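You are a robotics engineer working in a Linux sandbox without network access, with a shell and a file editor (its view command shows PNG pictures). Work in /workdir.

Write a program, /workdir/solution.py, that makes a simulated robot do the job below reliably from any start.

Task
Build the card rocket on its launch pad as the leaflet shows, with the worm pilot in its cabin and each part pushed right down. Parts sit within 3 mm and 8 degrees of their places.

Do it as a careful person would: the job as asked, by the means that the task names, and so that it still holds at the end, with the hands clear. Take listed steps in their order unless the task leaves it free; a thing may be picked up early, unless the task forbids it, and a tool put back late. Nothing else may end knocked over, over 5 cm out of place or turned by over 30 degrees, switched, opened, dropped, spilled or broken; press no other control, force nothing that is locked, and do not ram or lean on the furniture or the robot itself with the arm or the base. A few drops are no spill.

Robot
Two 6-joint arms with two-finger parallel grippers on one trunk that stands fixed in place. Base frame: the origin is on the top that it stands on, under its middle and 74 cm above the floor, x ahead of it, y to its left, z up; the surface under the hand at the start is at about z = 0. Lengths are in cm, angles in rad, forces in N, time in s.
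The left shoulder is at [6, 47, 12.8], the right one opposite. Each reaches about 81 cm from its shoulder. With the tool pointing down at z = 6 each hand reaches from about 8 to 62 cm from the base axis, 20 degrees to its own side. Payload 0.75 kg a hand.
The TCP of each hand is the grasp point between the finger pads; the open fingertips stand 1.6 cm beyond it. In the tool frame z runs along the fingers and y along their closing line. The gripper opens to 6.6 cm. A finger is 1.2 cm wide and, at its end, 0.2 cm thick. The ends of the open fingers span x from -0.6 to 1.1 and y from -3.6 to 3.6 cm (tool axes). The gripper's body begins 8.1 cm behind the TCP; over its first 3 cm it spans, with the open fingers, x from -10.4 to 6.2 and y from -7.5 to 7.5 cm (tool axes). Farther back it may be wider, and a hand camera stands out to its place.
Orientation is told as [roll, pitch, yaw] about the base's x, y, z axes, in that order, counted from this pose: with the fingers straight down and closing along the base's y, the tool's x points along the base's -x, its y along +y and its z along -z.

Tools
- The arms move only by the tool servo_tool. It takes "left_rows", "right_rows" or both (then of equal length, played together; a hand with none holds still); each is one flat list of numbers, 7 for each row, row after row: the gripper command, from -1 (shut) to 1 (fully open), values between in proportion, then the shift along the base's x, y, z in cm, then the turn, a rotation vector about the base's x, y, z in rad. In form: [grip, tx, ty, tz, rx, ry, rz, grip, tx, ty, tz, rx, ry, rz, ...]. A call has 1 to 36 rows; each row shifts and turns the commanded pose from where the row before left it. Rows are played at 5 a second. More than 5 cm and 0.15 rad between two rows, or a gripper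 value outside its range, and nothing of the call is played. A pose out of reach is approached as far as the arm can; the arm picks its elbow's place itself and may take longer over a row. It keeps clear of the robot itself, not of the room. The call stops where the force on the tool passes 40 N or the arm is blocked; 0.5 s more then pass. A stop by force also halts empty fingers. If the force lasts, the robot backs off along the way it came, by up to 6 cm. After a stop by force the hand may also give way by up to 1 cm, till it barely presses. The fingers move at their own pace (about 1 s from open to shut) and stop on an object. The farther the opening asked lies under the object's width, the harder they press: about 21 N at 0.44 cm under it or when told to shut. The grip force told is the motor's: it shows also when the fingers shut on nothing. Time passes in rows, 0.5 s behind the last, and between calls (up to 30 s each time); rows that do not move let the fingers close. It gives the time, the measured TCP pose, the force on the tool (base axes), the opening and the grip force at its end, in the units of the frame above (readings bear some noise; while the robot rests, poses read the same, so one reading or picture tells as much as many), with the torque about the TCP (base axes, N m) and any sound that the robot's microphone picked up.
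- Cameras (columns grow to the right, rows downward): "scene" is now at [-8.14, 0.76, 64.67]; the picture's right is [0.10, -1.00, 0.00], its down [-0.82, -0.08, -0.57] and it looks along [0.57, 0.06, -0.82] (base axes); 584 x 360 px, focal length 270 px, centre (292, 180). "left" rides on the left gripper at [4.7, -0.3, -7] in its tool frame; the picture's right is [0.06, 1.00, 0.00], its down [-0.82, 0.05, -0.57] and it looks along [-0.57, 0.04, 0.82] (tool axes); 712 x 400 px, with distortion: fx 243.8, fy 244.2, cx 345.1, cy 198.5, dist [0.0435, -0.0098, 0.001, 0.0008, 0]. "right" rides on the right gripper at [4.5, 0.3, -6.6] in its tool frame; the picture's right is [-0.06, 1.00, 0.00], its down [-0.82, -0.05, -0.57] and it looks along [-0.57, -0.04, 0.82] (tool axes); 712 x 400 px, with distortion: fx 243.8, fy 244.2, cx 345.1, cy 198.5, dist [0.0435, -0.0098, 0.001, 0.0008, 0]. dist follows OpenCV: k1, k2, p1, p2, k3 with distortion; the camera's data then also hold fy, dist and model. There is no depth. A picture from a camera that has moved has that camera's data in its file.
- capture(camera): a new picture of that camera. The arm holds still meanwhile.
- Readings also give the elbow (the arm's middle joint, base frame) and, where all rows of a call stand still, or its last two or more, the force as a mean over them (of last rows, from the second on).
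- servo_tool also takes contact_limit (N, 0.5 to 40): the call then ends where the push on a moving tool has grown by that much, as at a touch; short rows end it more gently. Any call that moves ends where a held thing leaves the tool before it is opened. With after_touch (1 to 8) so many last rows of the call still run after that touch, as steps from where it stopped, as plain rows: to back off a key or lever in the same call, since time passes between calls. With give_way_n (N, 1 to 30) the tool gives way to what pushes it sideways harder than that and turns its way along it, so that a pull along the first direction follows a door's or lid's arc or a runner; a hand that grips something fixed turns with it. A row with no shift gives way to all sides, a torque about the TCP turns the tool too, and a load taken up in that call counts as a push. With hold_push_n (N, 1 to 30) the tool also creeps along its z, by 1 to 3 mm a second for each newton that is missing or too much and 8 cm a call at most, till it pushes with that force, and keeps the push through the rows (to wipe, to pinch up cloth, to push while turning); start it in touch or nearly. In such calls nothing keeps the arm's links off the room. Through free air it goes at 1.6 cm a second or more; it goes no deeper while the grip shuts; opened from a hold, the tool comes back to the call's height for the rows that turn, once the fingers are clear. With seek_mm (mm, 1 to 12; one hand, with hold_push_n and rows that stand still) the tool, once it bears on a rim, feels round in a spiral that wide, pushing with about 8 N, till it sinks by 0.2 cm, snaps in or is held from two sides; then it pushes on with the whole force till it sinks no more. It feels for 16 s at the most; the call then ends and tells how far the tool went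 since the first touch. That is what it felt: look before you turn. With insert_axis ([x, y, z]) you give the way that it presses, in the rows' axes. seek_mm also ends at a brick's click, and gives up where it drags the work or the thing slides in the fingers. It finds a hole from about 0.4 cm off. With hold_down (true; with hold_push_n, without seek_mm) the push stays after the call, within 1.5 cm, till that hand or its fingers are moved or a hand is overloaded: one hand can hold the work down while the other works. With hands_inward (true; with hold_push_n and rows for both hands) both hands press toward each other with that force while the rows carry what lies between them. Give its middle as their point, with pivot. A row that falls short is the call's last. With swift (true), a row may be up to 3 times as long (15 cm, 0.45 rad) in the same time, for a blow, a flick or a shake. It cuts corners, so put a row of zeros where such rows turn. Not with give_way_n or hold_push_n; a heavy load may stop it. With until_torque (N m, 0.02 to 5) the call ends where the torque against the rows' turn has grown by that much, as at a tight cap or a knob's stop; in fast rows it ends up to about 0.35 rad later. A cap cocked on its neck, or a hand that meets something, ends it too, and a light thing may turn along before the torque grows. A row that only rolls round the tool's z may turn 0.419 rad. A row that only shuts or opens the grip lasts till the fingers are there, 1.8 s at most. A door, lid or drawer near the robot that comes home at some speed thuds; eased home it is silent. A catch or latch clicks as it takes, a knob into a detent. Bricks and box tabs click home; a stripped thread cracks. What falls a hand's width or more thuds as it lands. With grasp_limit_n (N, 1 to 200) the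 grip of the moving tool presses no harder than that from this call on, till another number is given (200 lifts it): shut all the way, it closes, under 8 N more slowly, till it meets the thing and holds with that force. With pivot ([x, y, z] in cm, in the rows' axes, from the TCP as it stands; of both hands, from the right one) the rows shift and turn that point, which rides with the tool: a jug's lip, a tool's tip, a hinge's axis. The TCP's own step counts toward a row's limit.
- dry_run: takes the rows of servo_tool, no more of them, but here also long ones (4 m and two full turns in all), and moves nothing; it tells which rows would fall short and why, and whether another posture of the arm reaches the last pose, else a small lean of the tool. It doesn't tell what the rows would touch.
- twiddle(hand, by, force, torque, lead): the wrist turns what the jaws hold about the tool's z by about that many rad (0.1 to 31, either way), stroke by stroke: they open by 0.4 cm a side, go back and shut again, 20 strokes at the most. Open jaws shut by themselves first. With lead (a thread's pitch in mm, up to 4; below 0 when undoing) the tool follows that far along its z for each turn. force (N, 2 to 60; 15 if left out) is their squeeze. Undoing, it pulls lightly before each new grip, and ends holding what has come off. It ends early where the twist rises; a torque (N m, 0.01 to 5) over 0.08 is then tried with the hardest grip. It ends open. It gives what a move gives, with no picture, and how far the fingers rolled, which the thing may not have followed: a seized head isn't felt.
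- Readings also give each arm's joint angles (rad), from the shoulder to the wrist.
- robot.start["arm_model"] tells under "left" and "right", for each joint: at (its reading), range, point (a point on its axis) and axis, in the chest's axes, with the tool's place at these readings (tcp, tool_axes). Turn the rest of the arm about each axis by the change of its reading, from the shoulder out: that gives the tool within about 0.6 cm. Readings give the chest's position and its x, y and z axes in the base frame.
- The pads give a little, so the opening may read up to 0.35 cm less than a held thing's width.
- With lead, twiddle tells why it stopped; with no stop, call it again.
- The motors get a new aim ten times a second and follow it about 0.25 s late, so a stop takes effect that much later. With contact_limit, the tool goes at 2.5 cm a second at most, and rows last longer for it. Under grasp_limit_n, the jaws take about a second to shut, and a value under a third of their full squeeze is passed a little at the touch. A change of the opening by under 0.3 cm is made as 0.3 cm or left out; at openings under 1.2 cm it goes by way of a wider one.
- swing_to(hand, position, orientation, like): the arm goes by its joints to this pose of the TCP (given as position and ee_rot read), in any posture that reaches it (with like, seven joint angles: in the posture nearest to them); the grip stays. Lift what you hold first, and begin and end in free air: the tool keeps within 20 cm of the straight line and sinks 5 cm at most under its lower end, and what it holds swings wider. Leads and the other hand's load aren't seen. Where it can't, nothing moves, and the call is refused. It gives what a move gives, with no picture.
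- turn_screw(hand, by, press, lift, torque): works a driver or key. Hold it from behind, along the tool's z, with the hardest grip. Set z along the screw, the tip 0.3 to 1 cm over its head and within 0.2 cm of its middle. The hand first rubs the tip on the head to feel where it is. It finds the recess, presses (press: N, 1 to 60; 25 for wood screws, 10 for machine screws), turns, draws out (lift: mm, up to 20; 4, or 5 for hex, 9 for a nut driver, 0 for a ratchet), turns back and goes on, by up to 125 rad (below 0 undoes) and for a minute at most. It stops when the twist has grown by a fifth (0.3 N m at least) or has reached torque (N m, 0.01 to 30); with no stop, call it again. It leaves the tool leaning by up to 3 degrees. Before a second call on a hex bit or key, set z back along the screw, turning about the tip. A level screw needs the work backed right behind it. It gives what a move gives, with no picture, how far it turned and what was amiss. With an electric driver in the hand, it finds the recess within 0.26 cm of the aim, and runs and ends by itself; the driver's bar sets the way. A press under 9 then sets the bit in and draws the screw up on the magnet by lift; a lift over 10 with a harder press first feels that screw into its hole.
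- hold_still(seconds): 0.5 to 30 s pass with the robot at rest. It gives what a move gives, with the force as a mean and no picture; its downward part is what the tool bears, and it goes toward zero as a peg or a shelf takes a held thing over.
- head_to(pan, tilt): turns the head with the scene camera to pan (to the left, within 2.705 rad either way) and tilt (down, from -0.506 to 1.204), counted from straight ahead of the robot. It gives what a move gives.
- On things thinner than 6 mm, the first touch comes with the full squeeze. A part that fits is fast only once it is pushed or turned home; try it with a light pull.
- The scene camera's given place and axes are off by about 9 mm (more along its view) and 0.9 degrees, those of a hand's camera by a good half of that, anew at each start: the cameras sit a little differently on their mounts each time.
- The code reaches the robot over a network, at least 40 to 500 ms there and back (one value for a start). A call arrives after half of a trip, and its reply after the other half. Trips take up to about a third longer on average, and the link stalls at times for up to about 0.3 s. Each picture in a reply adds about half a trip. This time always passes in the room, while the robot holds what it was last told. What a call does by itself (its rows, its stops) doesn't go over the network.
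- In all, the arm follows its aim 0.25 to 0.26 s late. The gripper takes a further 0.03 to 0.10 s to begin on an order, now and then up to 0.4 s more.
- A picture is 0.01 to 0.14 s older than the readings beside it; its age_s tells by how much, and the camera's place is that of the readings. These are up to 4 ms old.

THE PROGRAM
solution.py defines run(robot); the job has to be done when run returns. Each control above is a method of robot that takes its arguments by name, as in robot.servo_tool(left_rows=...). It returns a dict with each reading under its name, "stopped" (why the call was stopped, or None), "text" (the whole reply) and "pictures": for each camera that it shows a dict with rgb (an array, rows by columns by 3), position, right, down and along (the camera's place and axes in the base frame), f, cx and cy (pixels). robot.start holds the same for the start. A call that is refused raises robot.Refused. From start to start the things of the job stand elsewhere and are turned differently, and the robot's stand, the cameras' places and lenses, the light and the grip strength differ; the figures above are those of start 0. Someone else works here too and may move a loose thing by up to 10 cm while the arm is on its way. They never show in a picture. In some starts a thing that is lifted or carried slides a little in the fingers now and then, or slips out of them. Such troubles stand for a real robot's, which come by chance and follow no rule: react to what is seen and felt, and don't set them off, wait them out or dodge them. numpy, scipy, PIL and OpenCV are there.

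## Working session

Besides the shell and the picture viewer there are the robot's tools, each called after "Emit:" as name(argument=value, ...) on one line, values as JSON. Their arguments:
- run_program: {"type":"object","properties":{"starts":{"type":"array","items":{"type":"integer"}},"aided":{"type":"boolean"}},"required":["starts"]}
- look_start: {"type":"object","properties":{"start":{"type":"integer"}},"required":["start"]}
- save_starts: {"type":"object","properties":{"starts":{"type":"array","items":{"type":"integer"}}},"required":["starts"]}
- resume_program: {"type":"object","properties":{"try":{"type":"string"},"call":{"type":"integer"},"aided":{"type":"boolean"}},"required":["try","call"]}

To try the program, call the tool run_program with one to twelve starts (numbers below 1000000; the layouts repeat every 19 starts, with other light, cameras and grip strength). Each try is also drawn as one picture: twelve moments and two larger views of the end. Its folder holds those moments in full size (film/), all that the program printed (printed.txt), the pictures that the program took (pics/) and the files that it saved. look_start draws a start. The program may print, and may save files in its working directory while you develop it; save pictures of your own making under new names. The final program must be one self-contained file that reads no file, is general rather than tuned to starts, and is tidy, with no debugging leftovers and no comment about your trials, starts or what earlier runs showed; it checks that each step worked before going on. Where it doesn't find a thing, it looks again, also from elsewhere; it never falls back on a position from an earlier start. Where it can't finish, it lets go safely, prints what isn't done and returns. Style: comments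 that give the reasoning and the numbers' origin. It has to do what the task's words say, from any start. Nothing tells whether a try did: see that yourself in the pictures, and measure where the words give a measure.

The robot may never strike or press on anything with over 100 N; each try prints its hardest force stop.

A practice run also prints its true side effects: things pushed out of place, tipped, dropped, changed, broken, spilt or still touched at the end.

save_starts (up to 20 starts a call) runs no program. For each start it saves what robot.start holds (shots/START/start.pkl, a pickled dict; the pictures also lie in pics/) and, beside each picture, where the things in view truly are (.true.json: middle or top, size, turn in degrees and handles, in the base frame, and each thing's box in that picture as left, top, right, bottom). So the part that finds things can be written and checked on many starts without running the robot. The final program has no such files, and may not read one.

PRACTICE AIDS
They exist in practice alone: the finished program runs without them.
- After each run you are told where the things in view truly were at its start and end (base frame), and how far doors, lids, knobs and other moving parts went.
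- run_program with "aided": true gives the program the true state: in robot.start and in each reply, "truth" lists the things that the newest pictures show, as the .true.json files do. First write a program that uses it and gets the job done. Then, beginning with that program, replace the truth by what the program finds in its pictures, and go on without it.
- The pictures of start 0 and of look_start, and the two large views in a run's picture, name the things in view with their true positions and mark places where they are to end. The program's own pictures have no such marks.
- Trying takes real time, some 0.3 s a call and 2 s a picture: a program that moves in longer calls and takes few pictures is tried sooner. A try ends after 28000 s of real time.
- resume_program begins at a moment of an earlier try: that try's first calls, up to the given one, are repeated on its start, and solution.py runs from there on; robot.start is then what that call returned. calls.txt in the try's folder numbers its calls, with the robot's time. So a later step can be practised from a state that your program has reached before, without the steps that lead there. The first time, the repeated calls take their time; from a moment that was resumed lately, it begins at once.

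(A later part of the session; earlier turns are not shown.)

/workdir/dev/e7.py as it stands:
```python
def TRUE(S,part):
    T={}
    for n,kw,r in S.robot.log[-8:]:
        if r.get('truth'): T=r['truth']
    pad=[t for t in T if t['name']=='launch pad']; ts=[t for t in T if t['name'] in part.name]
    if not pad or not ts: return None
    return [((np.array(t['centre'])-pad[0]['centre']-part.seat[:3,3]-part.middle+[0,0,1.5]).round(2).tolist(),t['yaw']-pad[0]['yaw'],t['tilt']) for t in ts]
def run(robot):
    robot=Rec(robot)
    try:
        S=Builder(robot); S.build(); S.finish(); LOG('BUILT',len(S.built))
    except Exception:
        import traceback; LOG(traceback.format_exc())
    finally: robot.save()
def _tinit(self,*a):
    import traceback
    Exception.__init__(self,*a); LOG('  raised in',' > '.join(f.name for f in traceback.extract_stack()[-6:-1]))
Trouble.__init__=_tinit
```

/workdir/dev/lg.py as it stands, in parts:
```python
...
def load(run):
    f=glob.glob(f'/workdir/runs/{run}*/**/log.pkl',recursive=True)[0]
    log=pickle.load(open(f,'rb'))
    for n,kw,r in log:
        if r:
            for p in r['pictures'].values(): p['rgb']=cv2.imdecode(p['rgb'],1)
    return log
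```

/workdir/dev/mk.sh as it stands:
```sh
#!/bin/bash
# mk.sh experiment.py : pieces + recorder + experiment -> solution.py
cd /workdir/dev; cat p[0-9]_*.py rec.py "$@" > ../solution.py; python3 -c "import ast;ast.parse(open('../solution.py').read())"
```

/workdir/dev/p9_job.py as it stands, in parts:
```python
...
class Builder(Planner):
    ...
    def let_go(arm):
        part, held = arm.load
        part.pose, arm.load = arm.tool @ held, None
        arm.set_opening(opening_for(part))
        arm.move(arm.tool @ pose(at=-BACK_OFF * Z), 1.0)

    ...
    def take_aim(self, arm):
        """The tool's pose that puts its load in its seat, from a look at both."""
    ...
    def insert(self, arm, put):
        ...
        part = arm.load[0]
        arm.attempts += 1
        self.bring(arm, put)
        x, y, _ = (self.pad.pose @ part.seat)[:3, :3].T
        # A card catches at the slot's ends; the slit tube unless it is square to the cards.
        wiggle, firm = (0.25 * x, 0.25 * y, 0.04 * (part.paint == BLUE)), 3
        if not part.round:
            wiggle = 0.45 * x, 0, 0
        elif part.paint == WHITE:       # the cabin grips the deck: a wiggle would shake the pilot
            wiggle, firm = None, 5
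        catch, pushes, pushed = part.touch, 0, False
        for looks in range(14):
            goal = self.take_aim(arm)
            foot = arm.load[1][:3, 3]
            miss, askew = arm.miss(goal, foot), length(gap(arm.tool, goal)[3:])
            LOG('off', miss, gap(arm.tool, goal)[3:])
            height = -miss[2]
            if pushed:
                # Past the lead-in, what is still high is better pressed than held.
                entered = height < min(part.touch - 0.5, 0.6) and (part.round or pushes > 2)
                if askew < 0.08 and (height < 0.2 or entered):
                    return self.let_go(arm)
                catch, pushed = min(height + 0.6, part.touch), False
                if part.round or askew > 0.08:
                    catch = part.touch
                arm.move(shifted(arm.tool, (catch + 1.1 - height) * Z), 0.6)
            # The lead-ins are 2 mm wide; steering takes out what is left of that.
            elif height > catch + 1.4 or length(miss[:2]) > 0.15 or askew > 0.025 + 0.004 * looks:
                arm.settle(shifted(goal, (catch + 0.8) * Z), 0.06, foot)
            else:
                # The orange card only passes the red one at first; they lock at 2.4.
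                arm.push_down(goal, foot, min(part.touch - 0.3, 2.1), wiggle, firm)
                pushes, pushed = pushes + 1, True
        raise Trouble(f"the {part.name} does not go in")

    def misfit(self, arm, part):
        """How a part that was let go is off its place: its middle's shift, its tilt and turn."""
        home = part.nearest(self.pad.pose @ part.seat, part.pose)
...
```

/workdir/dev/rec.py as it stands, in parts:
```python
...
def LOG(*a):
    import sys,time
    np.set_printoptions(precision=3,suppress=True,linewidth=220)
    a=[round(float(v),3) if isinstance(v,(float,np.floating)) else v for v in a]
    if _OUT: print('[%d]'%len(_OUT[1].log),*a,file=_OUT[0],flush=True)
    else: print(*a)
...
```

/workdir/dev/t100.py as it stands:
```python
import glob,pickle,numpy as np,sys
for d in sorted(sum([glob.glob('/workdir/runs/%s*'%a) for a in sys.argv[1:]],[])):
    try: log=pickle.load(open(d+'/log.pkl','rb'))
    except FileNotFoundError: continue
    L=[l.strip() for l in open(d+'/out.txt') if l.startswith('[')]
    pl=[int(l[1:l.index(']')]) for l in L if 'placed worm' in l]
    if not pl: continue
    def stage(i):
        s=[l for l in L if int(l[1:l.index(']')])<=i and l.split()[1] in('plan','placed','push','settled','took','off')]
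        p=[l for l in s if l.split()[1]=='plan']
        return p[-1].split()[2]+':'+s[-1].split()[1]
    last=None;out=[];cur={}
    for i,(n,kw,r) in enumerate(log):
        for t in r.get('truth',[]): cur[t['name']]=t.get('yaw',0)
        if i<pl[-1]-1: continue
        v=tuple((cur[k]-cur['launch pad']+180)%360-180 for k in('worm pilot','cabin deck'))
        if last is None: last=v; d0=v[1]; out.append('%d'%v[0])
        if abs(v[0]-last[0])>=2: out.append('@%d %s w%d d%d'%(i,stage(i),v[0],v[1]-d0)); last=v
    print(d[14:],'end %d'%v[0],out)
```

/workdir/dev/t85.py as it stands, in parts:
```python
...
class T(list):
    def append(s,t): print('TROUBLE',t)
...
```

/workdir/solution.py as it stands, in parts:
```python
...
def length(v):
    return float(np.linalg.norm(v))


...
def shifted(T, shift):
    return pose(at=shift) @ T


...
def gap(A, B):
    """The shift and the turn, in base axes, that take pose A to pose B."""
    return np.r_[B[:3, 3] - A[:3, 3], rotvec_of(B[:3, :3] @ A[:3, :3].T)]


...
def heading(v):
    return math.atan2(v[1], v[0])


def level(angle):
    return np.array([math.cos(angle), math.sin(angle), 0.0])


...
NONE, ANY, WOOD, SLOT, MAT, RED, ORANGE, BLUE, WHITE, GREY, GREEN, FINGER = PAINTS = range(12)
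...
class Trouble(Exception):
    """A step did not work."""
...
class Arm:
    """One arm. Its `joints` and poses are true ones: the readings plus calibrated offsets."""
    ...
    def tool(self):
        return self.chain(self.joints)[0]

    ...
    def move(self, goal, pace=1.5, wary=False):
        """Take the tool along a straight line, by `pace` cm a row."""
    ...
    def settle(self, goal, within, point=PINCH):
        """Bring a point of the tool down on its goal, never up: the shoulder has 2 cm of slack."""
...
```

```bash
cd /workdir/dev; cp p9_job.py old/p9_053.py; python3 - <<'EOF'
s=open('p9_job.py').read()
old=s[s.index("        elif part.paint == WHITE:       # the cabin grips"):s.index('        raise Trouble(f"the {part.name} does not go in")')]
new='''        elif part.paint == WHITE:       # the cabin grips the deck: a wiggle would shake the pilot
            wiggle, firm = None, 5
        catch, pushes, pushed = part.touch, 0, False
        for looks in range(14):
            goal = self.take_aim(arm)
            foot = arm.load[1][:3, 3]
            miss, askew = arm.miss(goal, foot), length(gap(arm.tool, goal)[3:])
            LOG('off', miss, gap(arm.tool, goal)[3:])
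            height = -miss[2]
            if pushed:
                # Past the lead-in, what is still high is better pressed than held.
                entered = height < min(part.touch - 0.5, 0.6) and (part.round or pushes > 2)
                if askew < 0.08 and (height < 0.2 or entered):
                    return self.let_go(arm)
                # A lift would shake the pilot too, so the cabin is first set straight where it is.
                pushed = part.paint == WHITE and height < part.touch and pushes < 3
                if not pushed:
                    catch = part.touch if part.round or askew > 0.08 else min(height + 0.6, catch)
                    arm.move(shifted(arm.tool, (catch + 1.1 - height) * Z), 0.6)
                    continue
                arm.move(shifted(goal, height * Z), 0.6)
            # The lead-ins are 2 mm wide; steering takes out what is left of that.
            elif height > catch + 1.4 or length(miss[:2]) > 0.15 or askew > 0.025 + 0.004 * looks:
                arm.settle(shifted(goal, (catch + 0.8) * Z), 0.06, foot)
                continue
            # The orange card only passes the red one at first; they lock at 2.4.
            arm.push_down(goal, foot, min(part.touch - 0.3, 2.1), wiggle, firm)
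            pushes, pushed = pushes + 1, True
'''
new=new.replace('''                    catch = part.touch if part.round or askew > 0.08 else min(height + 0.6, catch)
''','''                    keep = not part.round and askew < 0.08      # a card stays in the other's notch
                    catch = min(height + 0.6, part.touch) if keep else part.touch
''')
open('p9_job.py','w').write(s.replace(old,new))
EOF
cat > e14.py <<'EOF'
exec(open('/workdir/dev/e7.py').read())
_push=Arm.push_down; _done=[]
def push_down(self,goal,point,guided,wiggle=None,firm=3):
    if self.load and self.load[0].paint==WHITE and not _done and wiggle is None and firm==5:
        _done.append(1)
        rng=np.random.default_rng(int(abs(goal[0,3])*1e6))
        a=heading(self.tool[:3,1])+math.pi/2+rng.uniform(-.7,.7)+math.pi*rng.integers(2)
        LOG('INJECT',level(a))
        goal=shifted(goal,0.3*level(a))
    return _push(self,goal,point,guided,wiggle,firm)
Arm.push_down=push_down
EOF
python3 - <<'EOF'
s=open('/workdir/dev/e14.py').read().split('\n',1)[1]
open('/workdir/dev/e14.py','w').write(open('/workdir/dev/e7.py').read()+s)
EOF
./mk.sh e14.py; sed -n '/def insert/,/does not go in/p' p9_job.py
```

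```text
    def insert(self, arm, put):
        """Line the load up over the rocket and push it home; if it catches, lift and aim anew."""
        part = arm.load[0]
        arm.attempts += 1
        self.bring(arm, put)
        x, y, _ = (self.pad.pose @ part.seat)[:3, :3].T
        # A card catches at the slot's ends; the slit tube unless it is square to the cards.
        wiggle, firm = (0.25 * x, 0.25 * y, 0.04 * (part.paint == BLUE)), 3
        if not part.round:
            wiggle = 0.45 * x, 0, 0
        elif part.paint == WHITE:       # the cabin grips the deck: a wiggle would shake the pilot
            wiggle, firm = None, 5
        catch, pushes, pushed = part.touch, 0, False
        for looks in range(14):
            goal = self.take_aim(arm)
            foot = arm.load[1][:3, 3]
            miss, askew = arm.miss(goal, foot), length(gap(arm.tool, goal)[3:])
            LOG('off', miss, gap(arm.tool, goal)[3:])
            height = -miss[2]
            if pushed:
                # Past the lead-in, what is still high is better pressed than held.
                entered = height < min(part.touch - 0.5, 0.6) and (part.round or pushes > 2)
                if askew < 0.08 and (height < 0.2 or entered):
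                    return self.let_go(arm)
                # A lift would shake the pilot too, so the cabin is first set straight where it is.
                pushed = part.paint == WHITE and height < part.touch and pushes < 3
                if not pushed:
                    keep = not part.round and askew < 0.08      # a card stays in the other's notch
                    catch = min(height + 0.6, part.touch) if keep else part.touch
                    arm.move(shifted(arm.tool, (catch + 1.1 - height) * Z), 0.6)
                    continue
                arm.move(shifted(goal, height * Z), 0.6)
            # The lead-ins are 2 mm wide; steering takes out what is left of that.
            elif height > catch + 1.4 or length(miss[:2]) > 0.15 or askew > 0.025 + 0.004 * looks:
                arm.settle(shifted(goal, (catch + 0.8) * Z), 0.06, foot)
                continue
            # The orange card only passes the red one at first; they lock at 2.4.
            arm.push_down(goal, foot, min(part.touch - 0.3, 2.1), wiggle, firm)
            pushes, pushed = pushes + 1, True
        raise Trouble(f"the {part.name} does not go in")
```

Emit:
run_program(starts=[36100,36101,36102,36105,36106,36107,36111,36112,36115,36116], aided=true)

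```text
start 36100: the program ran to its end; ended at 688 s after 557 calls; force stops 0; side effects: none; picture: runs/058_start36100/film.png
truly, at the start (base frame, cm): launch pad middle [33.6, -0.2, 2.4], turned -89.0 degrees; fin card middle [20.0, 7.6, 3.6], turned -89.0 degrees; fin card middle [20.3, -8.4, 3.6], turned -89.0 degrees; slit tube middle [28.9, 25.3, 4.0], turned 72.0 degrees; cabin deck middle [43.2, -14.8, 2.7], turned -12.0 degrees; worm pilot middle [23.5, -16.3, 3.4], turned -116.0 degrees; cabin tube middle [37.4, 16.4, 4.1], turned 19.0 degrees; nose cone middle [32.4, -21.4, 4.2], turned -157.0 degrees; rocket project board middle [41.1, -0.1, 1.2], turned -89.0 degrees; rocket leaflet middle [57.0, 0.2, 14.2], turned -89.0 degrees
truly, at the end (base frame, cm): launch pad middle [33.7, -0.2, 2.4], turned -90.0 degrees; fin card middle [33.7, -0.2, 5.4], turned -90.0 degrees; fin card middle [33.7, -0.2, 5.4], turned 180.0 degrees; slit tube middle [33.7, -0.1, 8.4], turned 90.0 degrees; cabin deck middle [33.7, -0.1, 12.3], turned 16.0 degrees; worm pilot middle [33.7, -0.2, 15.5], turned -91.0 degrees; cabin tube middle [33.6, -0.1, 16.2], turned 0.0 degrees; nose cone middle [33.6, -0.2, 21.5], turned -129.0 degrees; blue tape gun middle [31.3, 67.7, 2.9], turned 5.0 degrees; rocket project board middle [41.1, -0.1, 1.2], turned -89.0 degrees
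Setback: the cabin tube cannot be made out over the rocket.
The rocket is built.

start 36101: the program ran to its end; ended at 666 s after 457 calls; force stops 0; side effects: none; picture: runs/058_start36101/film.png
truly, at the start (base frame, cm): launch pad middle [31.9, -4.8, 2.4], turned 143.0 degrees; fin card middle [15.9, 0.9, 3.6], turned -80.0 degrees; fin card middle [18.7, -14.9, 3.6], turned -80.0 degrees; slit tube middle [22.5, 15.1, 4.5], turned 71.0 degrees; cabin deck middle [41.9, -19.3, 2.7], turned -80.0 degrees; worm pilot middle [24.8, -25.0, 3.4], turned 7.0 degrees; cabin tube middle [32.0, 16.7, 4.1], turned 160.0 degrees; nose cone middle [15.7, -22.9, 4.2], turned -3.0 degrees; rocket leaflet middle [53.6, -0.5, 14.2], turned -80.0 degrees; rocket project board middle [38.0, -3.3, 1.2], turned -80.0 degrees
truly, at the end (base frame, cm): launch pad middle [31.9, -4.8, 2.4], turned 143.0 degrees; fin card middle [31.9, -4.8, 5.4], turned -38.0 degrees; fin card middle [31.9, -4.8, 5.4], turned -127.0 degrees; slit tube middle [31.9, -4.8, 8.4], turned 52.0 degrees; cabin deck middle [31.9, -4.8, 12.3], turned -67.0 degrees; worm pilot middle [31.9, -4.8, 15.5], turned 142.0 degrees; cabin tube middle [31.9, -4.8, 16.2], turned 142.0 degrees; nose cone middle [31.8, -4.8, 21.5], turned -20.0 degrees; blue tape gun middle [26.3, 62.7, 2.9], turned 5.0 degrees; rocket project board middle [38.0, -3.3, 1.2], turned -80.0 degrees; rocket leaflet middle [53.6, -0.5, 14.2], turned -80.0 degrees
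The rocket is built.

start 36102: the program ran to its end; ended at 642 s after 518 calls; force stops 0; side effects: none; picture: runs/058_start36102/film.png
truly, at the start (base frame, cm): launch pad middle [38.7, -2.5, 2.4], turned -90.0 degrees; fin card middle [25.2, 5.5, 3.6], turned -90.0 degrees; fin card middle [25.2, -10.5, 3.6], turned -90.0 degrees; slit tube middle [32.5, 25.0, 3.6], turned 55.0 degrees; cabin deck middle [25.6, -26.6, 2.3], turned -163.0 degrees; worm pilot middle [32.4, -21.0, 3.4], turned 100.0 degrees; cabin tube middle [41.9, 14.9, 4.1], turned -101.0 degrees; nose cone middle [38.6, -23.8, 4.2], turned 101.0 degrees; rocket project board middle [46.2, -2.5, 1.2], turned -90.0 degrees; rocket leaflet middle [62.1, -2.5, 14.2], turned -90.0 degrees
truly, at the end (base frame, cm): launch pad middle [38.7, -2.5, 2.4], turned -90.0 degrees; fin card middle [38.7, -2.6, 5.4], turned -90.0 degrees; fin card middle [38.7, -2.6, 5.4], turned 180.0 degrees; slit tube middle [38.7, -2.6, 8.4], turned 90.0 degrees; cabin deck middle [38.8, -2.6, 12.3], turned -37.0 degrees; worm pilot middle [38.8, -2.6, 15.5], turned -90.0 degrees; cabin tube middle [38.8, -2.6, 16.2], turned -91.0 degrees; nose cone middle [38.8, -2.6, 21.5], turned 132.0 degrees; blue tape gun middle [31.3, 67.7, 2.9], turned 5.0 degrees; rocket project board middle [46.2, -2.5, 1.2], turned -90.0 degrees
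The rocket is built.

start 36105: the program ran to its end; ended at 672 s after 500 calls; force stops 0; side effects: none; picture: runs/058_start36105/film.png
truly, at the start (base frame, cm): launch pad middle [37.5, -2.4, 2.4], turned 160.0 degrees; fin card middle [24.2, 9.4, 3.6], turned -96.0 degrees; fin card middle [22.6, -6.5, 3.6], turned -96.0 degrees; slit tube middle [46.0, 21.8, 4.5], turned 55.0 degrees; cabin deck middle [21.5, -17.3, 2.7], turned -79.0 degrees; worm pilot middle [32.6, -16.6, 3.4], turned -76.0 degrees; cabin tube middle [24.5, 21.4, 4.1], turned -114.0 degrees; nose cone middle [42.3, -20.7, 4.2], turned 144.0 degrees; rocket project board middle [44.3, -0.6, 1.2], turned -96.0 degrees; rocket leaflet middle [60.1, -2.1, 14.2], turned -96.0 degrees
truly, at the end (base frame, cm): launch pad middle [37.5, -2.3, 2.4], turned 160.0 degrees; fin card middle [37.5, -2.3, 5.4], turned -20.0 degrees; fin card middle [37.5, -2.3, 5.4], turned -110.0 degrees; slit tube middle [37.5, -2.3, 8.4], turned 70.0 degrees; cabin deck middle [37.5, -2.3, 12.3], turned -98.0 degrees; worm pilot middle [37.4, -2.3, 15.5], turned 161.0 degrees; cabin tube middle [37.5, -2.3, 16.2], turned -110.0 degrees; nose cone middle [37.4, -2.3, 21.5], turned 159.0 degrees; blue tape gun middle [31.4, 67.7, 2.9], turned 5.0 degrees; rocket project board middle [44.3, -0.6, 1.2], turned -96.0 degrees
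The rocket is built.

start 36106: the program ran to its end; ended at 773 s after 485 calls; force stops 0; side effects: none; picture: runs/058_start36106/film.png
truly, at the start (base frame, cm): launch pad middle [28.7, -2.5, 2.4], turned -90.0 degrees; fin card middle [15.2, 5.5, 3.6], turned -90.0 degrees; fin card middle [15.2, -10.5, 3.6], turned -90.0 degrees; slit tube middle [22.4, 23.1, 4.0], turned 140.0 degrees; cabin deck middle [36.5, -25.3, 2.7], turned 59.0 degrees; worm pilot middle [22.6, -21.3, 3.4], turned -95.0 degrees; cabin tube middle [37.3, 25.5, 3.2], turned 142.0 degrees; nose cone middle [29.0, -17.2, 4.2], turned -84.0 degrees; rocket leaflet middle [52.1, -2.5, 14.2], turned -90.0 degrees; rocket project board middle [36.2, -2.5, 1.2], turned -90.0 degrees
truly, at the end (base frame, cm): launch pad middle [28.7, -2.5, 2.4], turned -90.0 degrees; fin card middle [28.7, -2.5, 5.4], turned -90.0 degrees; fin card middle [28.7, -2.5, 5.4], turned 180.0 degrees; slit tube middle [28.7, -2.5, 8.4], turned -180.0 degrees; cabin deck middle [28.7, -2.6, 12.3], turned 90.0 degrees; worm pilot middle [28.8, -2.6, 15.5], turned -88.0 degrees; cabin tube middle [28.7, -2.6, 16.2], turned 91.0 degrees; nose cone middle [28.8, -2.6, 21.5], turned -84.0 degrees; rocket project board middle [36.2, -2.5, 1.2], turned -90.0 degrees; rocket leaflet middle [52.1, -2.5, 14.2], turned -90.0 degrees; blue tape gun middle [21.3, 67.7, 2.9], turned 5.0 degrees
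Setback: the right arm stopped (stopped in row 5 (right hand): the held thing left the tool; the commanded pose is now the measured one).
Setback: the cabin deck has slipped out of the fingers.
The rocket is built.

start 36107: the program ran to its end; ended at 639 s after 451 calls; force stops 0; side effects: none; picture: runs/058_start36107/film.png
truly, at the start (base frame, cm): launch pad middle [28.7, -7.5, 2.4], turned -90.0 degrees; fin card middle [15.2, 0.5, 3.6], turned -90.0 degrees; fin card middle [15.2, -15.5, 3.6], turned -90.0 degrees; slit tube middle [39.1, 18.7, 3.6], turned 3.0 degrees; cabin deck middle [30.3, -32.3, 2.2], turned 78.0 degrees; worm pilot middle [17.5, -25.9, 3.4], turned 116.0 degrees; cabin tube middle [15.9, 14.7, 4.1], turned -176.0 degrees; nose cone middle [28.2, -24.5, 4.2], turned -90.0 degrees; rocket project board middle [36.2, -7.5, 1.2], turned -90.0 degrees; rocket leaflet middle [52.1, -7.5, 14.2], turned -90.0 degrees
truly, at the end (base frame, cm): launch pad middle [28.7, -7.7, 2.4], turned -90.0 degrees; fin card middle [28.7, -7.6, 5.4], turned -90.0 degrees; fin card middle [28.7, -7.6, 5.4], turned 180.0 degrees; slit tube middle [28.7, -7.6, 8.4], turned 0.0 degrees; cabin deck middle [28.7, -7.6, 12.3], turned -159.0 degrees; worm pilot middle [28.7, -7.6, 15.5], turned -91.0 degrees; cabin tube middle [28.7, -7.6, 16.2], turned -180.0 degrees; nose cone middle [28.7, -7.7, 21.5], turned -90.0 degrees; rocket project board middle [36.2, -7.5, 1.2], turned -90.0 degrees; rocket leaflet middle [52.1, -7.5, 14.2], turned -90.0 degrees; blue tape gun middle [21.4, 62.7, 2.9], turned 5.0 degrees
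The rocket is built.

start 36111: the program ran to its end; ended at 836 s after 489 calls; force stops 0; side effects: none; picture: runs/058_start36111/film.png
truly, at the start (base frame, cm): launch pad middle [35.3, -0.1, 2.4], turned -81.0 degrees; fin card middle [20.8, 5.8, 3.6], turned -81.0 degrees; fin card middle [23.2, -10.1, 3.6], turned -81.0 degrees; slit tube middle [32.4, 25.5, 4.0], turned -177.0 degrees; cabin deck middle [46.4, -21.4, 2.7], turned 20.0 degrees; worm pilot middle [30.4, -23.7, 3.4], turned 37.0 degrees; cabin tube middle [19.9, 20.7, 4.1], turned 63.0 degrees; nose cone middle [23.1, -22.6, 4.2], turned -18.0 degrees; rocket project board middle [42.7, 1.1, 1.2], turned -81.0 degrees; rocket leaflet middle [58.4, 3.5, 14.2], turned -81.0 degrees
truly, at the end (base frame, cm): launch pad middle [35.4, -0.1, 2.4], turned -81.0 degrees; fin card middle [35.4, 0.0, 5.4], turned -81.0 degrees; fin card middle [35.4, 0.0, 5.4], turned -171.0 degrees; slit tube middle [35.4, 0.0, 8.4], turned -171.0 degrees; cabin deck middle [35.5, 0.0, 12.3], turned 50.0 degrees; worm pilot middle [35.5, 0.0, 15.5], turned -82.0 degrees; cabin tube middle [35.5, 0.0, 16.2], turned 98.0 degrees; nose cone middle [35.5, 0.0, 21.5], turned -19.0 degrees; blue tape gun middle [31.3, 67.7, 2.9], turned 5.0 degrees; rocket project board middle [42.8, 1.1, 1.2], turned -81.0 degrees
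The rocket is built.

start 36112: the program ran to its end; ended at 612 s after 473 calls; force stops 0; side effects: none; picture: runs/058_start36112/film.png
truly, at the start (base frame, cm): launch pad middle [33.4, -1.3, 2.4], turned -81.0 degrees; fin card middle [18.8, 4.5, 3.6], turned -81.0 degrees; fin card middle [21.2, -11.3, 3.6], turned -81.0 degrees; slit tube middle [26.2, 20.1, 4.5], turned -144.0 degrees; cabin deck middle [42.4, -24.6, 2.3], turned 99.0 degrees; worm pilot middle [33.7, -16.1, 3.4], turned -175.0 degrees; cabin tube middle [27.4, 12.3, 4.1], turned -167.0 degrees; nose cone middle [34.0, -21.4, 4.2], turned 15.0 degrees; rocket project board middle [40.8, -0.2, 1.2], turned -81.0 degrees; rocket leaflet middle [56.4, 2.3, 14.2], turned -81.0 degrees
truly, at the end (base frame, cm): launch pad middle [33.3, -1.3, 2.4], turned -81.0 degrees; fin card middle [33.3, -1.3, 5.4], turned -81.0 degrees; slit tube middle [33.3, -1.3, 8.4], turned -171.0 degrees; cabin deck middle [33.3, -1.2, 12.3], turned -140.0 degrees; worm pilot middle [33.3, -1.2, 15.5], turned -81.0 degrees; cabin tube middle [33.3, -1.2, 16.2], turned -172.0 degrees; nose cone middle [33.2, -1.2, 21.5], turned 15.0 degrees; blue tape gun middle [31.3, 67.7, 2.9], turned 5.0 degrees; rocket project board middle [40.8, -0.2, 1.2], turned -81.0 degrees
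The rocket is built.

start 36115: the program ran to its end; ended at 589 s after 463 calls; force stops 0; side effects: none; picture: runs/058_start36115/film.png
truly, at the start (base frame, cm): launch pad middle [33.0, -8.6, 2.4], turned -93.0 degrees; fin card middle [19.9, 0.0, 3.6], turned -93.0 degrees; fin card middle [19.2, -16.0, 3.6], turned -93.0 degrees; slit tube middle [19.0, 18.5, 3.6], turned -49.0 degrees; cabin deck middle [13.8, -20.2, 2.7], turned -165.0 degrees; worm pilot middle [29.3, -29.1, 3.4], turned -116.0 degrees; cabin tube middle [40.8, 19.8, 3.2], turned 136.0 degrees; nose cone middle [21.3, -30.4, 4.2], turned 74.0 degrees; rocket project board middle [40.5, -9.0, 1.2], turned -93.0 degrees; rocket leaflet middle [56.3, -9.7, 14.2], turned -93.0 degrees
truly, at the end (base frame, cm): launch pad middle [33.0, -8.6, 2.4], turned -92.0 degrees; fin card middle [33.0, -8.6, 5.4], turned -92.0 degrees; fin card middle [33.0, -8.6, 5.4], turned 178.0 degrees; slit tube middle [33.0, -8.6, 8.4], turned -2.0 degrees; cabin deck middle [32.9, -8.6, 12.3], turned -132.0 degrees; worm pilot middle [33.0, -8.7, 15.5], turned -91.0 degrees; cabin tube middle [32.9, -8.6, 16.2], turned 88.0 degrees; nose cone middle [32.9, -8.6, 21.5], turned 74.0 degrees; rocket project board middle [40.5, -9.0, 1.2], turned -93.0 degrees; blue tape gun middle [26.3, 62.7, 2.9], turned 5.0 degrees; rocket leaflet middle [56.3, -9.7, 14.2], turned -93.0 degrees
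The rocket is built.

start 36116: the program ran to its end; ended at 606 s after 472 calls; force stops 0; side effects: none; picture: runs/058_start36116/film.png
truly, at the start (base frame, cm): launch pad middle [27.7, -6.2, 2.4], turned 138.0 degrees; fin card middle [13.8, 2.5, 3.6], turned -88.0 degrees; fin card middle [14.4, -13.5, 3.6], turned -88.0 degrees; slit tube middle [30.9, 12.1, 4.5], turned 167.0 degrees; cabin deck middle [36.0, -26.3, 2.7], turned -125.0 degrees; worm pilot middle [18.4, -24.5, 3.4], turned 172.0 degrees; cabin tube middle [27.4, 24.1, 3.2], turned -50.0 degrees; nose cone middle [27.4, -24.6, 4.2], turned 4.0 degrees; rocket leaflet middle [50.9, -4.2, 14.2], turned -88.0 degrees; rocket project board middle [35.1, -4.8, 1.2], turned -88.0 degrees
truly, at the end (base frame, cm): launch pad middle [27.7, -6.2, 2.4], turned 138.0 degrees; fin card middle [27.8, -6.2, 5.4], turned -42.0 degrees; fin card middle [27.8, -6.2, 5.4], turned -132.0 degrees; slit tube middle [27.8, -6.2, 8.4], turned 138.0 degrees; cabin deck middle [27.8, -6.2, 12.3], turned -80.0 degrees; worm pilot middle [27.8, -6.3, 15.5], turned 138.0 degrees; cabin tube middle [27.8, -6.2, 16.2], turned -44.0 degrees; nose cone middle [27.8, -6.3, 21.5], turned 20.0 degrees; rocket project board middle [35.1, -4.8, 1.2], turned -88.0 degrees; rocket leaflet middle [50.9, -4.2, 14.2], turned -88.0 degrees; blue tape gun middle [21.4, 67.7, 2.9], turned 5.0 degrees
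The rocket is built.
```

```bash
cd /workdir/dev; for d in ../runs/058_*; do echo $d; awk '/INJECT/{f=1} /plan nose/{f=0} f' $d/out.txt | grep " off \|placed\|TROUBLE\|INJECT\|slide" | cut -c1-150; done; timeout 100 python3 t100.py 058 | cut -c1-200;  timeout 100 python3 hazard.py 058 | cut -c1-200
```

```text
../runs/058_start36100
[387] INJECT [-0.816  0.578  0.   ]
[403] slide cabin tube [-0.106 -0.042 -0.449] [-0.044 -0.046  0.008]
[403] off [ 0.032 -0.047 -0.437] [ 0.039  0.061 -0.011]
[407] placed cabin tube [-0.209  0.109  0.42 ] 4.031 0.559 [([-0.2, 0.1, 0.4], 90.0, 4)]
[435] TROUBLE the cabin tube cannot be made out over the rocket
[470] slide cabin tube [ 0.001  0.    -0.002] [-0. -0. -0.]
[470] off [-0.008  0.129 -7.668] [ 0.004 -0.021  0.009]
[479] slide cabin tube [ 0.001 -0.    -0.002] [ 0. -0.  0.]
[479] off [-0.008  0.013 -1.711] [0.001 0.01  0.   ]
[491] slide cabin tube [-0.011  0.001  0.   ] [0.    0.031 0.   ]
[491] off [-0.003  0.005  0.008] [ 0.003 -0.001 -0.001]
[495] placed cabin tube [0.01  0.001 0.001] 0.025 -0.047 [([-0.1, 0.1, -0.0], 90.0, 0)]
../runs/058_start36101
[378] INJECT [-0.497  0.868  0.   ]
[395] slide cabin tube [-0.004 -0.008 -0.094] [-0.001 -0.     0.001]
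[395] off [0.088 0.006 0.044] [ 0.009 -0.002  0.004]
[399] placed cabin tube [-0.005  0.007 -0.021] 0.141 -0.293 [([-0.1, 0.1, -0.0], -1.0, 0)]
../runs/058_start36102
[434] INJECT [-0.51  0.86  0.  ]
[452] slide cabin tube [ 0.058 -0.005 -0.185] [-0.008  0.037 -0.013]
[452] off [-0.024 -0.052  0.009] [-0.006 -0.004  0.006]
[456] placed cabin tube [0.02  0.012 0.01 ] 0.206 -0.134 [([0.1, -0.1, -0.0], -1.0, 0)]
../runs/058_start36105
[391] INJECT [ 0.925 -0.379  0.   ]
[411] slide cabin tube [-0.362  0.028 -0.594] [ 0.045  0.095 -0.022]
[411] off [ 0.012 -0.035 -0.597] [-0.052 -0.104 -0.001]
[416] slide cabin tube [-0.03  -0.023 -0.138] [-0.036 -0.034  0.015]
[416] off [ 0.123 -0.025 -0.06 ] [ 0.003  0.061 -0.015]
[420] placed cabin tube [-0.009  0.018  0.01 ] 0.244 0.439 [([0.0, 0.0, -0.0], -270.0, 0)]
../runs/058_start36106
[406] INJECT [ 0.165 -0.986  0.   ]
[423] slide cabin tube [ 0.037  0.026 -0.092] [-0.009  0.047 -0.015]
[423] off [-0.13   0.092  0.02 ] [-0.009  0.001 -0.021]
[427] placed cabin tube [-0.013 -0.009 -0.016] 0.398 0.073 [([0.1, -0.1, -0.0], 180.0, 0)]
../runs/058_start36107
[381] INJECT [-0.278 -0.96   0.   ]
[391] slide cabin tube [-0.029 -0.005 -0.059] [0.004 0.011 0.004]
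[391] off [ 0.032  0.082 -0.01 ] [ 0.003  0.001 -0.003]
[395] placed cabin tube [-0.013 -0.032 -0.015] 0.071 0.443 [([0.0, 0.1, -0.0], -90.0, 0)]
../runs/058_start36111
[366] INJECT [-0.929  0.369  0.   ]
[380] slide cabin tube [-0.045  0.024  0.064] [-0.003 -0.023 -0.01 ]
[380] off [ 0.258 -0.107 -1.144] [0.035 0.044 0.017]
[383] slide cabin tube [ 0.026  0.003 -0.044] [ 0.001  0.004 -0.005]
[383] off [ 0.005  0.167 -1.587] [0.021 0.025 0.004]
[396] slide cabin tube [-0.003 -0.01   0.005] [-0.007  0.001 -0.   ]
[396] off [-0.082  0.202 -1.477] [-0.013 -0.001 -0.007]
[400] slide cabin tube [ 0.001  0.015 -0.004] [ 0.001 -0.001 -0.002]
[400] off [-0.096  0.099 -1.761] [-0.013 -0.001 -0.001]
[419] slide cabin tube [ 0.028 -0.022 -0.121] [0.002 0.021 0.007]
[419] off [-0.007  0.032  0.072] [-0.008 -0.005  0.008]
[423] placed cabin tube [-0.047 -0.04   0.001] 0.327 -0.335 [([0.0, 0.1, -0.0], 179.0, 0)]
../runs/058_start36112
[387] INJECT [-0.099 -0.995  0.   ]
[406] slide cabin tube [-0.303 -0.079 -0.693] [-0.077  0.077  0.042]
[406] off [-0.007  0.14  -0.633] [-0.116  0.055  0.02 ]
[416] slide cabin tube [-0.03  -0.003 -0.05 ] [0.009 0.019 0.001]
[416] off [-0.077  0.026 -0.002] [ 0.005 -0.017  0.009]
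[420] placed cabin tube [0.021 0.011 0.003] 0.447 -0.724 [([0.0, 0.1, -0.0], -91.0, 0)]
../runs/058_start36115
[389] INJECT [-0.837  0.548  0.   ]
[407] slide cabin tube [ 0.052 -0.019 -0.122] [-0.006 -0.017  0.005]
[407] off [-0.083  0.062  0.025] [0.012 0.007 0.001]
[411] placed cabin tube [0.012 0.012 0.019] 0.556 -0.111 [([-0.2, 0.0, -0.0], 180.0, 1)]
../runs/058_start36116
[392] INJECT [0.143 0.99  0.   ]
[411] slide cabin tube [-0.006 -0.047 -0.073] [0.012 0.013 0.034]
[411] off [ 0.119 -0.043  0.001] [0.003 0.005 0.042]
[415] placed cabin tube [-0.007  0.036 -0.01 ] 0.362 -2.216 [([0.1, 0.0, -0.0], -182.0, 0)]
058_start36100 end -1 ['0']
058_start36101 end -1 ['-2']
058_start36102 end 0 ['0']
058_start36105 end 1 ['1']
058_start36106 end 2 ['1']
058_start36107 end -1 ['-1']
058_start36111 end -1 ['0']
058_start36112 end 0 ['0']
058_start36115 end 1 ['1']
058_start36116 end 0 ['0']
058_start36100 Fz 12@149 plan orange fin | tilt 2@426 plan cabin tube | ['cabin deck 2.4@431', 'worm pilot 2.4@431', 'cabin tube 2.3@431', 'cabin deck 1.3@432', 'worm pilot 1.3@432', 'cabin tube 1.3@4
058_start36101 Fz 15@142 plan orange fin | tilt 2@261 plan cabin deck | []
058_start36102 Fz 13@146 plan orange fin | tilt 1@452 plan cabin tube | ['slit tube 9.3@159']
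058_start36105 Fz 14@158 plan orange fin | tilt 2@408 plan cabin tube | []
058_start36106 Fz 14@420 plan cabin tube | tilt 1@423 plan cabin tube | []
058_start36107 Fz 12@222 plan slit tube | tilt 2@276 plan cabin deck | []
058_start36111 Fz 13@147 plan orange fin | tilt 3@402 plan cabin tube | ['cabin deck 0.7@381', 'cabin deck 0.6@384', 'cabin deck 0.6@386']
058_start36112 Fz 13@402 plan cabin tube | tilt 3@409 plan cabin tube | []
058_start36115 Fz 11@271 plan cabin deck | tilt 2@401 plan cabin tube | []
058_start36116 Fz 14@408 plan cabin tube | tilt 2@275 plan cabin deck | []
```

```bash
cd /workdir/dev; awk -F'[][]' '$2>=387 && $2<=470' ../runs/058_start36100/out.txt | cut -c1-200; cat > t105.py <<'EOF'
import pickle,numpy as np,sys
np.set_printoptions(precision=2,suppress=True,linewidth=200)
log=pickle.load(open('/workdir/runs/%s/log.pkl'%sys.argv[1],'rb'))
side=sys.argv[4]
for i in range(int(sys.argv[2]),int(sys.argv[3])):
    n,kw,r=log[i]
    T={t['name']:t for t in r.get('truth',[])}
    s=' '.join('%s %s t%s'%(k[:7],T[k]['centre'],T[k].get('tilt')) for k in ('cabin deck','cabin tube') if k in T)
    print(i,n,r.get(side+'_position'),r.get(side+'_wrist_force'),r.get(side+'_opening'),s)
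EOF
timeout 100 python3 t105.py 058_start36100 400 440 left
```

```text
[387] measure 0.99/72 0.96/90 0.00/0 0.00/0 0.55/400 0.72/187 pad [-0.125  0.149 -0.042  0.004 -0.    -0.001] part [-0.055  0.077  0.264 -0.022  0.001  0.007] side [ 0.064 -0.052 -0.064]
[387] measure 0.99/72 0.94/89 0.00/0 0.00/0 0.64/392 0.42/194 pad [-0.139  0.187  0.033  0.01   0.004 -0.002] part [-0.095  0.202  0.438 -0.002  0.001 -0.003] side [ 0.153 -0.166  0.034]
[387] measure 0.99/72 0.96/90 0.00/0 0.00/0 0.45/380 0.46/193 pad [-0.144  0.195  0.029  0.006  0.001  0.   ] part [ 0.333 -1.143 -0.341 -0.189 -0.051 -0.02 ] side [ 0.059 -0.062  0.047]
[387] measure 0.90/80 0.93/89 0.06/5 0.00/0 0.47/384 0.30/184 pad [-0.138  0.181  0.005  0.003 -0.001 -0.   ] part [-0.434  0.644 -0.054  0.079  0.069 -0.015] side [0.032 0.021 0.019]
[387] measure 0.99/71 0.94/90 0.00/0 0.00/0 0.55/400 0.72/187 pad [-0.125  0.149 -0.041  0.004 -0.    -0.001] part [ 0.05  -0.148 -0.278 -0.021 -0.     0.008] side [ 0.063 -0.05  -0.061]
[387] measure 0.95/73 0.93/92 0.00/0 0.00/0 0.58/396 0.57/193 pad [-0.097  0.098 -0.112  0.004 -0.001 -0.003] part [-0.018  0.107 -0.479  0.018 -0.006 -0.003] side [ 0.079 -0.072 -0.139]
[387] measure 1.00/74 0.94/90 0.00/0 0.06/10 0.30/406 0.28/178 pad [-0.139  0.179  0.007  0.007  0.002 -0.001] part [-0.015 -0.024 -0.023 -0.012 -0.011 -0.01 ] side [ 0.131 -0.068 -0.015]
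[387] slide cabin tube [ 0.071  0.027 -0.326] [ 0.003 -0.02  -0.01 ]
[387] off [-0.028  0.082 -1.929] [ 0.016  0.012 -0.009]
[387] INJECT [-0.816  0.578  0.   ]
[388] push 0 [-0.068  0.014 -1.668] [ 0.011  0.007 -0.01 ] [  6.2 -10.1   1.9]
[389] push 0 [-0.024  0.016 -1.659] [ 0.012  0.006 -0.009] [ 3.6 -5.8  0.5]
[390] push 0 [ 0.102 -0.172 -1.64 ] [ 0.005  0.001 -0.009] [-2.5  4.7 -4. ]
[391] push 0 [ 0.063 -0.135 -1.74 ] [ 0.007  0.003 -0.009] [-3.3  5.1 -3.4]
[392] push 0 [-0.051  0.04  -1.851] [ 0.013  0.006 -0.009] [-1.   1.4  1. ]
[393] push 0 [ 0.018  0.015 -1.87 ] [ 0.01   0.006 -0.011] [-4.9  9.4 -4. ]
[394] push 0 [-0.019  0.097 -1.876] [ 0.012  0.007 -0.011] [-0.1  1.1  1.9]
[395] push 0 [ 0.01   0.016 -1.387] [ 0.005  0.007 -0.01 ] [-3.1  5.  -0.5]
[396] push 0 [-0.007  0.03  -1.298] [ 0.003  0.009 -0.005] [ 0.6 -1.2  3.3]
[397] push 0 [-0.13   0.108 -0.957] [ 0.006  0.013 -0.003] [ 2.6 -3.2  6.5]
[398] push 1 [ 0.055  0.222 -0.728] [0.011 0.005 0.002] [ 2.4 -5.6 10.8]
[399] push 2 [ 0.1    0.153 -0.469] [0.011 0.004 0.002] [ 2.8 -7.2 12.1]
[400] push 3 [ 0.058  0.068 -0.118] [0.01  0.002 0.   ] [ 3.7 -6.5 11.5]
[403] measure 0.97/102 0.92/92 0.04/26 0.00/0 0.82/405 0.71/185 pad [-0.024  0.038  0.015  0.006  0.002  0.001] part [ 0.235 -0.084  0.464 -0.028 -0.057  0.01 ] side [ 0.09  -0.003 -0.011]
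[403] slide cabin tube [-0.106 -0.042 -0.449] [-0.044 -0.046  0.008]
[403] off [ 0.032 -0.047 -0.437] [ 0.039  0.061 -0.011]
[407] measure 0.96/91 0.96/91 0.58/31 0.00/0 0.94/295 0.90/227 pad [ 0.001  0.024  0.056  0.006  0.003 -0.002] part [ 0.044 -0.055  0.483 -0.033 -0.055  0.007] side [0.069 0.014 0.047]
[407] placed cabin tube [-0.209  0.109  0.42 ] 4.031 0.559 [([-0.2, 0.1, 0.4], 90.0, 4)]
[417] settled [-0.076  0.003  0.502] [-0.011 -0.008  0.005]
[418] push 0 [-0.007 -0.02  -2.14 ] [-0.006 -0.007  0.006] [  5.9 -10.4   6.7]
[419] push 1 [-0.002 -0.021 -2.139] [-0.002 -0.005  0.006] [  6.2 -10.7   7.6]
[420] push 2 [-0.027  0.007 -2.09 ] [ 0.001 -0.003  0.006] [  5.2 -10.1   9.1]
[421] push 0 [-0.055  0.035 -1.872] [ 0.002 -0.002  0.006] [  5.5 -10.2   7.5]
[422] push 1 [-0.078  0.08  -1.719] [0.007 0.    0.006] [ 4.3 -9.2  9.3]
[423] push 2 [-0.057  0.083 -1.67 ] [0.013 0.003 0.006] [ 4.7 -9.2 11.6]
[424] push 3 [ 0.012 -0.042 -1.64 ] [0.017 0.005 0.005] [ 1.  -2.   6.3]
[425] push 3 [ 0.082 -0.247 -1.663] [0.008 0.    0.005] [-4.2  5.8  2.7]
[426] push 3 [ 0.077 -0.244 -1.661] [0.006 0.001 0.006] [-5.   5.1  4.9]
[427] push 4 [ 0.015 -0.12  -1.639] [0.011 0.004 0.006] [0.2 0.2 7.4]
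[428] push 5 [-0.079 -0.007 -1.581] [0.015 0.007 0.005] [ 0.1  1.6 10. ]
[435] measure 0.88/78 0.95/93 0.16/43 0.00/0 0.42/332 0.30/214 pad [-0.005 -0.006  0.03  -0.002 -0.007  0.002] part [-0.268  0.593  0.698  0.059 -0.027  0.027] side [ 0.037  0.029 -0.018]
[435] measure 0.91/79 0.95/93 0.16/70 0.00/0 0.46/336 0.28/225 pad [-0.013  0.014  0.053 -0.002 -0.008  0.003] part [-0.208  0.536  0.442  0.014 -0.029  0.093] side [0.008 0.025 0.004]
[435] measure 0.89/80 0.94/94 0.25/48 0.00/0 0.40/331 0.31/211 pad [ 0.004 -0.03  -0.01  -0.003 -0.009  0.001] part [-0.358  0.563  0.235  0.029 -0.014  0.228] side [-0.011  0.038 -0.068]
[435] measure 0.85/82 0.93/94 0.16/49 0.00/0 0.26/332 0.54/227 pad [-0.002 -0.018  0.016 -0.002 -0.008  0.001] part [-0.441 -0.448  0.188 -0.154  0.036  0.186] side [ 0.005  0.033 -0.025]
[435]   raised in attempt > advance > seat > misfit > measure
[435] TROUBLE the cabin tube cannot be made out over the rocket
[440]   there launch pad 0.92 [-0.076  0.002  0.   ]
[440]   there cabin tube 0.74 [-0.011  0.706  0.01 ]
[440]   there nose cone 1.0 [ 0.024 -0.201  0.097]
[443] inspect cabin tube 0.754 [32.78   0.811 17.645] 0.678
[445] inspect cabin tube 0.771 [32.676  0.847 17.612] 0.67
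[445] spin cabin tube 108.477 [151, 102, 63, 50, 46, 26, 12, 15, 26, 28, 22, 28, 39, 47, 45, 82]
[445] plan cabin tube right 0.082 put [ 0.161  0.355 -0.921] [-0.38  -0.839 -0.389] at [33.554 -0.156 13.   ]
[448] hover 0.846 [ 0.049  0.017 -0.001 -0.001 -0.002  0.009]
[461] settled [-0.023  0.034  0.394] [-0.003 -0.003 -0.008]
[462] took [-0.09   0.082  0.693] 4.74
[464] in hand cabin tube 0.896 [ 0.065 -0.004 -0.012] [-0.003 -0.     0.008] 4.74
[466] in hand cabin tube 0.908 [-0.001 -0.     0.001] [0. 0. 0.] 4.74
[470] measure 0.86/65 0.96/85 0.00/36 0.00/59 0.88/404 0.87/145 pad [-0.023  0.012 -0.015 -0.    -0.005  0.001] part [-0.001 -0.     0.001  0.     0.     0.   ] side [ 0.065  0.04  -0.066]
[470] slide cabin tube [ 0.001  0.    -0.002] [-0. -0. -0.]
[470] off [-0.008  0.129 -7.668] [ 0.004 -0.021  0.009]
400 servo_tool [33.22, -0.16, 20.12] [-2.3, 4.3, 2.2] 4.74 cabin d [33.7, -0.2, 12.3] t0 cabin t [33.5, -0.1, 16.6] t4
401 capture None None None cabin d [33.7, -0.3, 12.3] t0 cabin t [33.5, -0.1, 16.6] t4
402 capture None None None cabin d [33.7, -0.3, 12.3] t0 cabin t [33.5, -0.1, 16.6] t4
403 servo_tool [33.2, -0.2, 19.99] [-2.7, 4.3, -1.1] 6.54 cabin d [33.7, -0.3, 12.3] t0 cabin t [33.5, -0.1, 16.6] t4
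404 servo_tool [32.44, 2.07, 25.43] [0.2, -0.6, -4.6] 6.54 cabin d [33.7, -0.3, 12.3] t0 cabin t [33.5, -0.1, 16.6] t4
405 capture None None None cabin d [33.7, -0.3, 12.3] t0 cabin t [33.5, -0.1, 16.6] t4
406 capture None None None cabin d [33.7, -0.3, 12.3] t0 cabin t [33.5, -0.1, 16.6] t4
407 servo_tool [32.47, 2.06, 25.98] [3.8, -5.3, 0.3] 3.03 cabin d [33.7, -0.3, 12.3] t0 cabin t [33.5, -0.1, 16.6] t4
408 servo_tool [32.47, 0.95, 25.18] [-4.9, 9.8, -5.5] 3.03 cabin d [33.7, -0.3, 12.3] t0 cabin t [33.5, -0.1, 16.6] t4
409 servo_tool [32.44, 0.62, 24.73] [-5.8, 9.1, -4.5] 3.03 cabin d [33.7, -0.3, 12.3] t0 cabin t [33.5, -0.1, 16.6] t4
410 servo_tool [32.64, 0.36, 24.31] [-5.7, 7.1, -3.7] 3.03 cabin d [33.7, -0.3, 12.3] t0 cabin t [33.5, -0.1, 16.6] t4
411 servo_tool [32.83, 0.17, 23.84] [-6.3, 8.3, -4.1] 3.03 cabin d [33.7, -0.3, 12.3] t0 cabin t [33.5, -0.1, 16.6] t4
412 servo_tool [32.96, -0.07, 23.48] [-4.9, 7.8, -3.0] 3.03 cabin d [33.7, -0.3, 12.3] t0 cabin t [33.5, -0.1, 16.6] t4
413 servo_tool [33.07, -0.31, 22.99] [-4.8, 7.0, -2.2] 3.03 cabin d [33.7, -0.3, 12.3] t0 cabin t [33.5, -0.1, 16.6] t4
414 servo_tool [33.26, -0.39, 22.88] [0.3, -2.1, 3.8] 3.03 cabin d [33.7, -0.3, 12.3] t0 cabin t [33.5, -0.1, 16.6] t4
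415 servo_tool [33.33, -0.28, 22.13] [2.6, -4.9, 3.9] 3.03 cabin d [33.7, -0.3, 12.3] t0 cabin t [33.5, -0.1, 16.6] t4
416 servo_tool [33.31, -0.22, 21.75] [3.4, -7.1, 4.8] 3.03 cabin d [33.7, -0.3, 12.3] t0 cabin t [33.5, -0.1, 16.6] t4
417 servo_tool [33.24, -0.19, 21.07] [5.9, -10.4, 6.7] 3.0 cabin d [33.7, -0.2, 12.3] t0 cabin t [33.5, -0.1, 16.6] t4
418 servo_tool [33.23, -0.18, 21.07] [6.2, -10.7, 7.6] 3.0 cabin d [33.7, -0.2, 12.3] t0 cabin t [33.5, -0.1, 16.6] t5
419 servo_tool [33.25, -0.2, 21.02] [5.2, -10.1, 9.1] 3.0 cabin d [33.7, -0.3, 12.3] t0 cabin t [33.5, -0.1, 16.6] t4
420 servo_tool [33.28, -0.23, 20.8] [5.5, -10.2, 7.5] 2.97 cabin d [33.7, -0.2, 12.3] t0 cabin t [33.6, -0.1, 16.3] t4
421 servo_tool [33.3, -0.27, 20.65] [4.3, -9.2, 9.3] 2.97 cabin d [33.7, -0.2, 12.2] t0 cabin t [33.5, -0.1, 16.2] t3
422 servo_tool [33.27, -0.26, 20.6] [4.7, -9.2, 11.6] 2.97 cabin d [33.7, -0.2, 12.2] t0 cabin t [33.5, -0.1, 16.2] t3
423 servo_tool [33.2, -0.13, 20.57] [1.0, -2.0, 6.3] 2.97 cabin d [33.6, -0.2, 12.2] t1 cabin t [33.5, 0.0, 16.2] t4
424 servo_tool [33.14, 0.06, 20.59] [-4.2, 5.8, 2.7] 2.97 cabin d [33.6, -0.1, 12.3] t2 cabin t [33.4, 0.1, 16.2] t5
425 servo_tool [33.14, 0.06, 20.59] [-5.0, 5.1, 4.9] 2.97 cabin d [33.6, -0.1, 12.3] t2 cabin t [33.4, 0.1, 16.2] t5
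426 servo_tool [33.2, -0.06, 20.57] [0.2, 0.2, 7.4] 2.97 cabin d [33.6, -0.1, 12.2] t1 cabin t [33.5, 0.0, 16.2] t4
427 servo_tool [33.29, -0.17, 20.51] [0.1, 1.6, 10.0] 2.97 cabin d [33.6, -0.1, 12.2] t0 cabin t [33.5, 0.0, 16.1] t3
428 servo_tool [33.36, -0.25, 20.53] [-4.2, 7.5, 2.5] 2.94 cabin d [33.7, -0.2, 12.2] t0 cabin t [33.6, -0.1, 16.1] t2
429 servo_tool [33.38, -0.28, 19.9] [-2.4, 4.1, 0.2] 1.92 cabin d [33.7, -0.1, 12.3] t0 cabin t [33.6, -0.1, 16.2] t2
430 servo_tool [33.28, -0.21, 22.28] [-5.2, 10.6, -5.0] 1.92 cabin d [33.5, -0.1, 14.7] t1 cabin t [33.5, 0.0, 18.5] t1
431 servo_tool [32.87, 0.51, 24.19] [-0.3, -1.2, -3.6] 2.1 cabin d [32.9, 0.8, 15.5] t0 cabin t [32.9, 0.8, 19.4] t0
432 servo_tool [32.81, 0.54, 24.66] [1.7, -3.2, -2.3] 6.6 cabin d [32.9, 0.8, 13.7] t0 cabin t [32.9, 0.8, 17.6] t1
433 capture None None None cabin d [32.9, 0.8, 13.7] t0 cabin t [32.9, 0.8, 17.6] t1
434 capture None None None cabin d [32.9, 0.8, 13.7] t0 cabin t [32.9, 0.8, 17.6] t1
435 servo_tool [32.78, 0.52, 24.79] [2.3, -4.1, -1.3] 6.6 cabin d [32.9, 0.8, 13.7] t0 cabin t [32.9, 0.8, 17.6] t1
436 servo_tool [32.78, 0.53, 24.83] [1.6, -3.2, -1.5] 6.6 cabin d [32.9, 0.8, 13.7] t0 cabin t [32.9, 0.8, 17.6] t1
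437 servo_tool [27.94, 32.86, 25.63] [4.4, -3.7, 3.9] 6.6 cabin d [32.9, 0.8, 13.7] t0 cabin t [32.9, 0.8, 17.6] t1
438 servo_tool [27.87, 32.95, 25.57] [4.1, -3.4, 2.0] 6.6 cabin d [32.9, 0.8, 13.7] t0 cabin t [32.9, 0.8, 17.6] t1
439 capture None None None cabin d [32.9, 0.8, 13.7] t0 cabin t [32.9, 0.8, 17.6] t1
```

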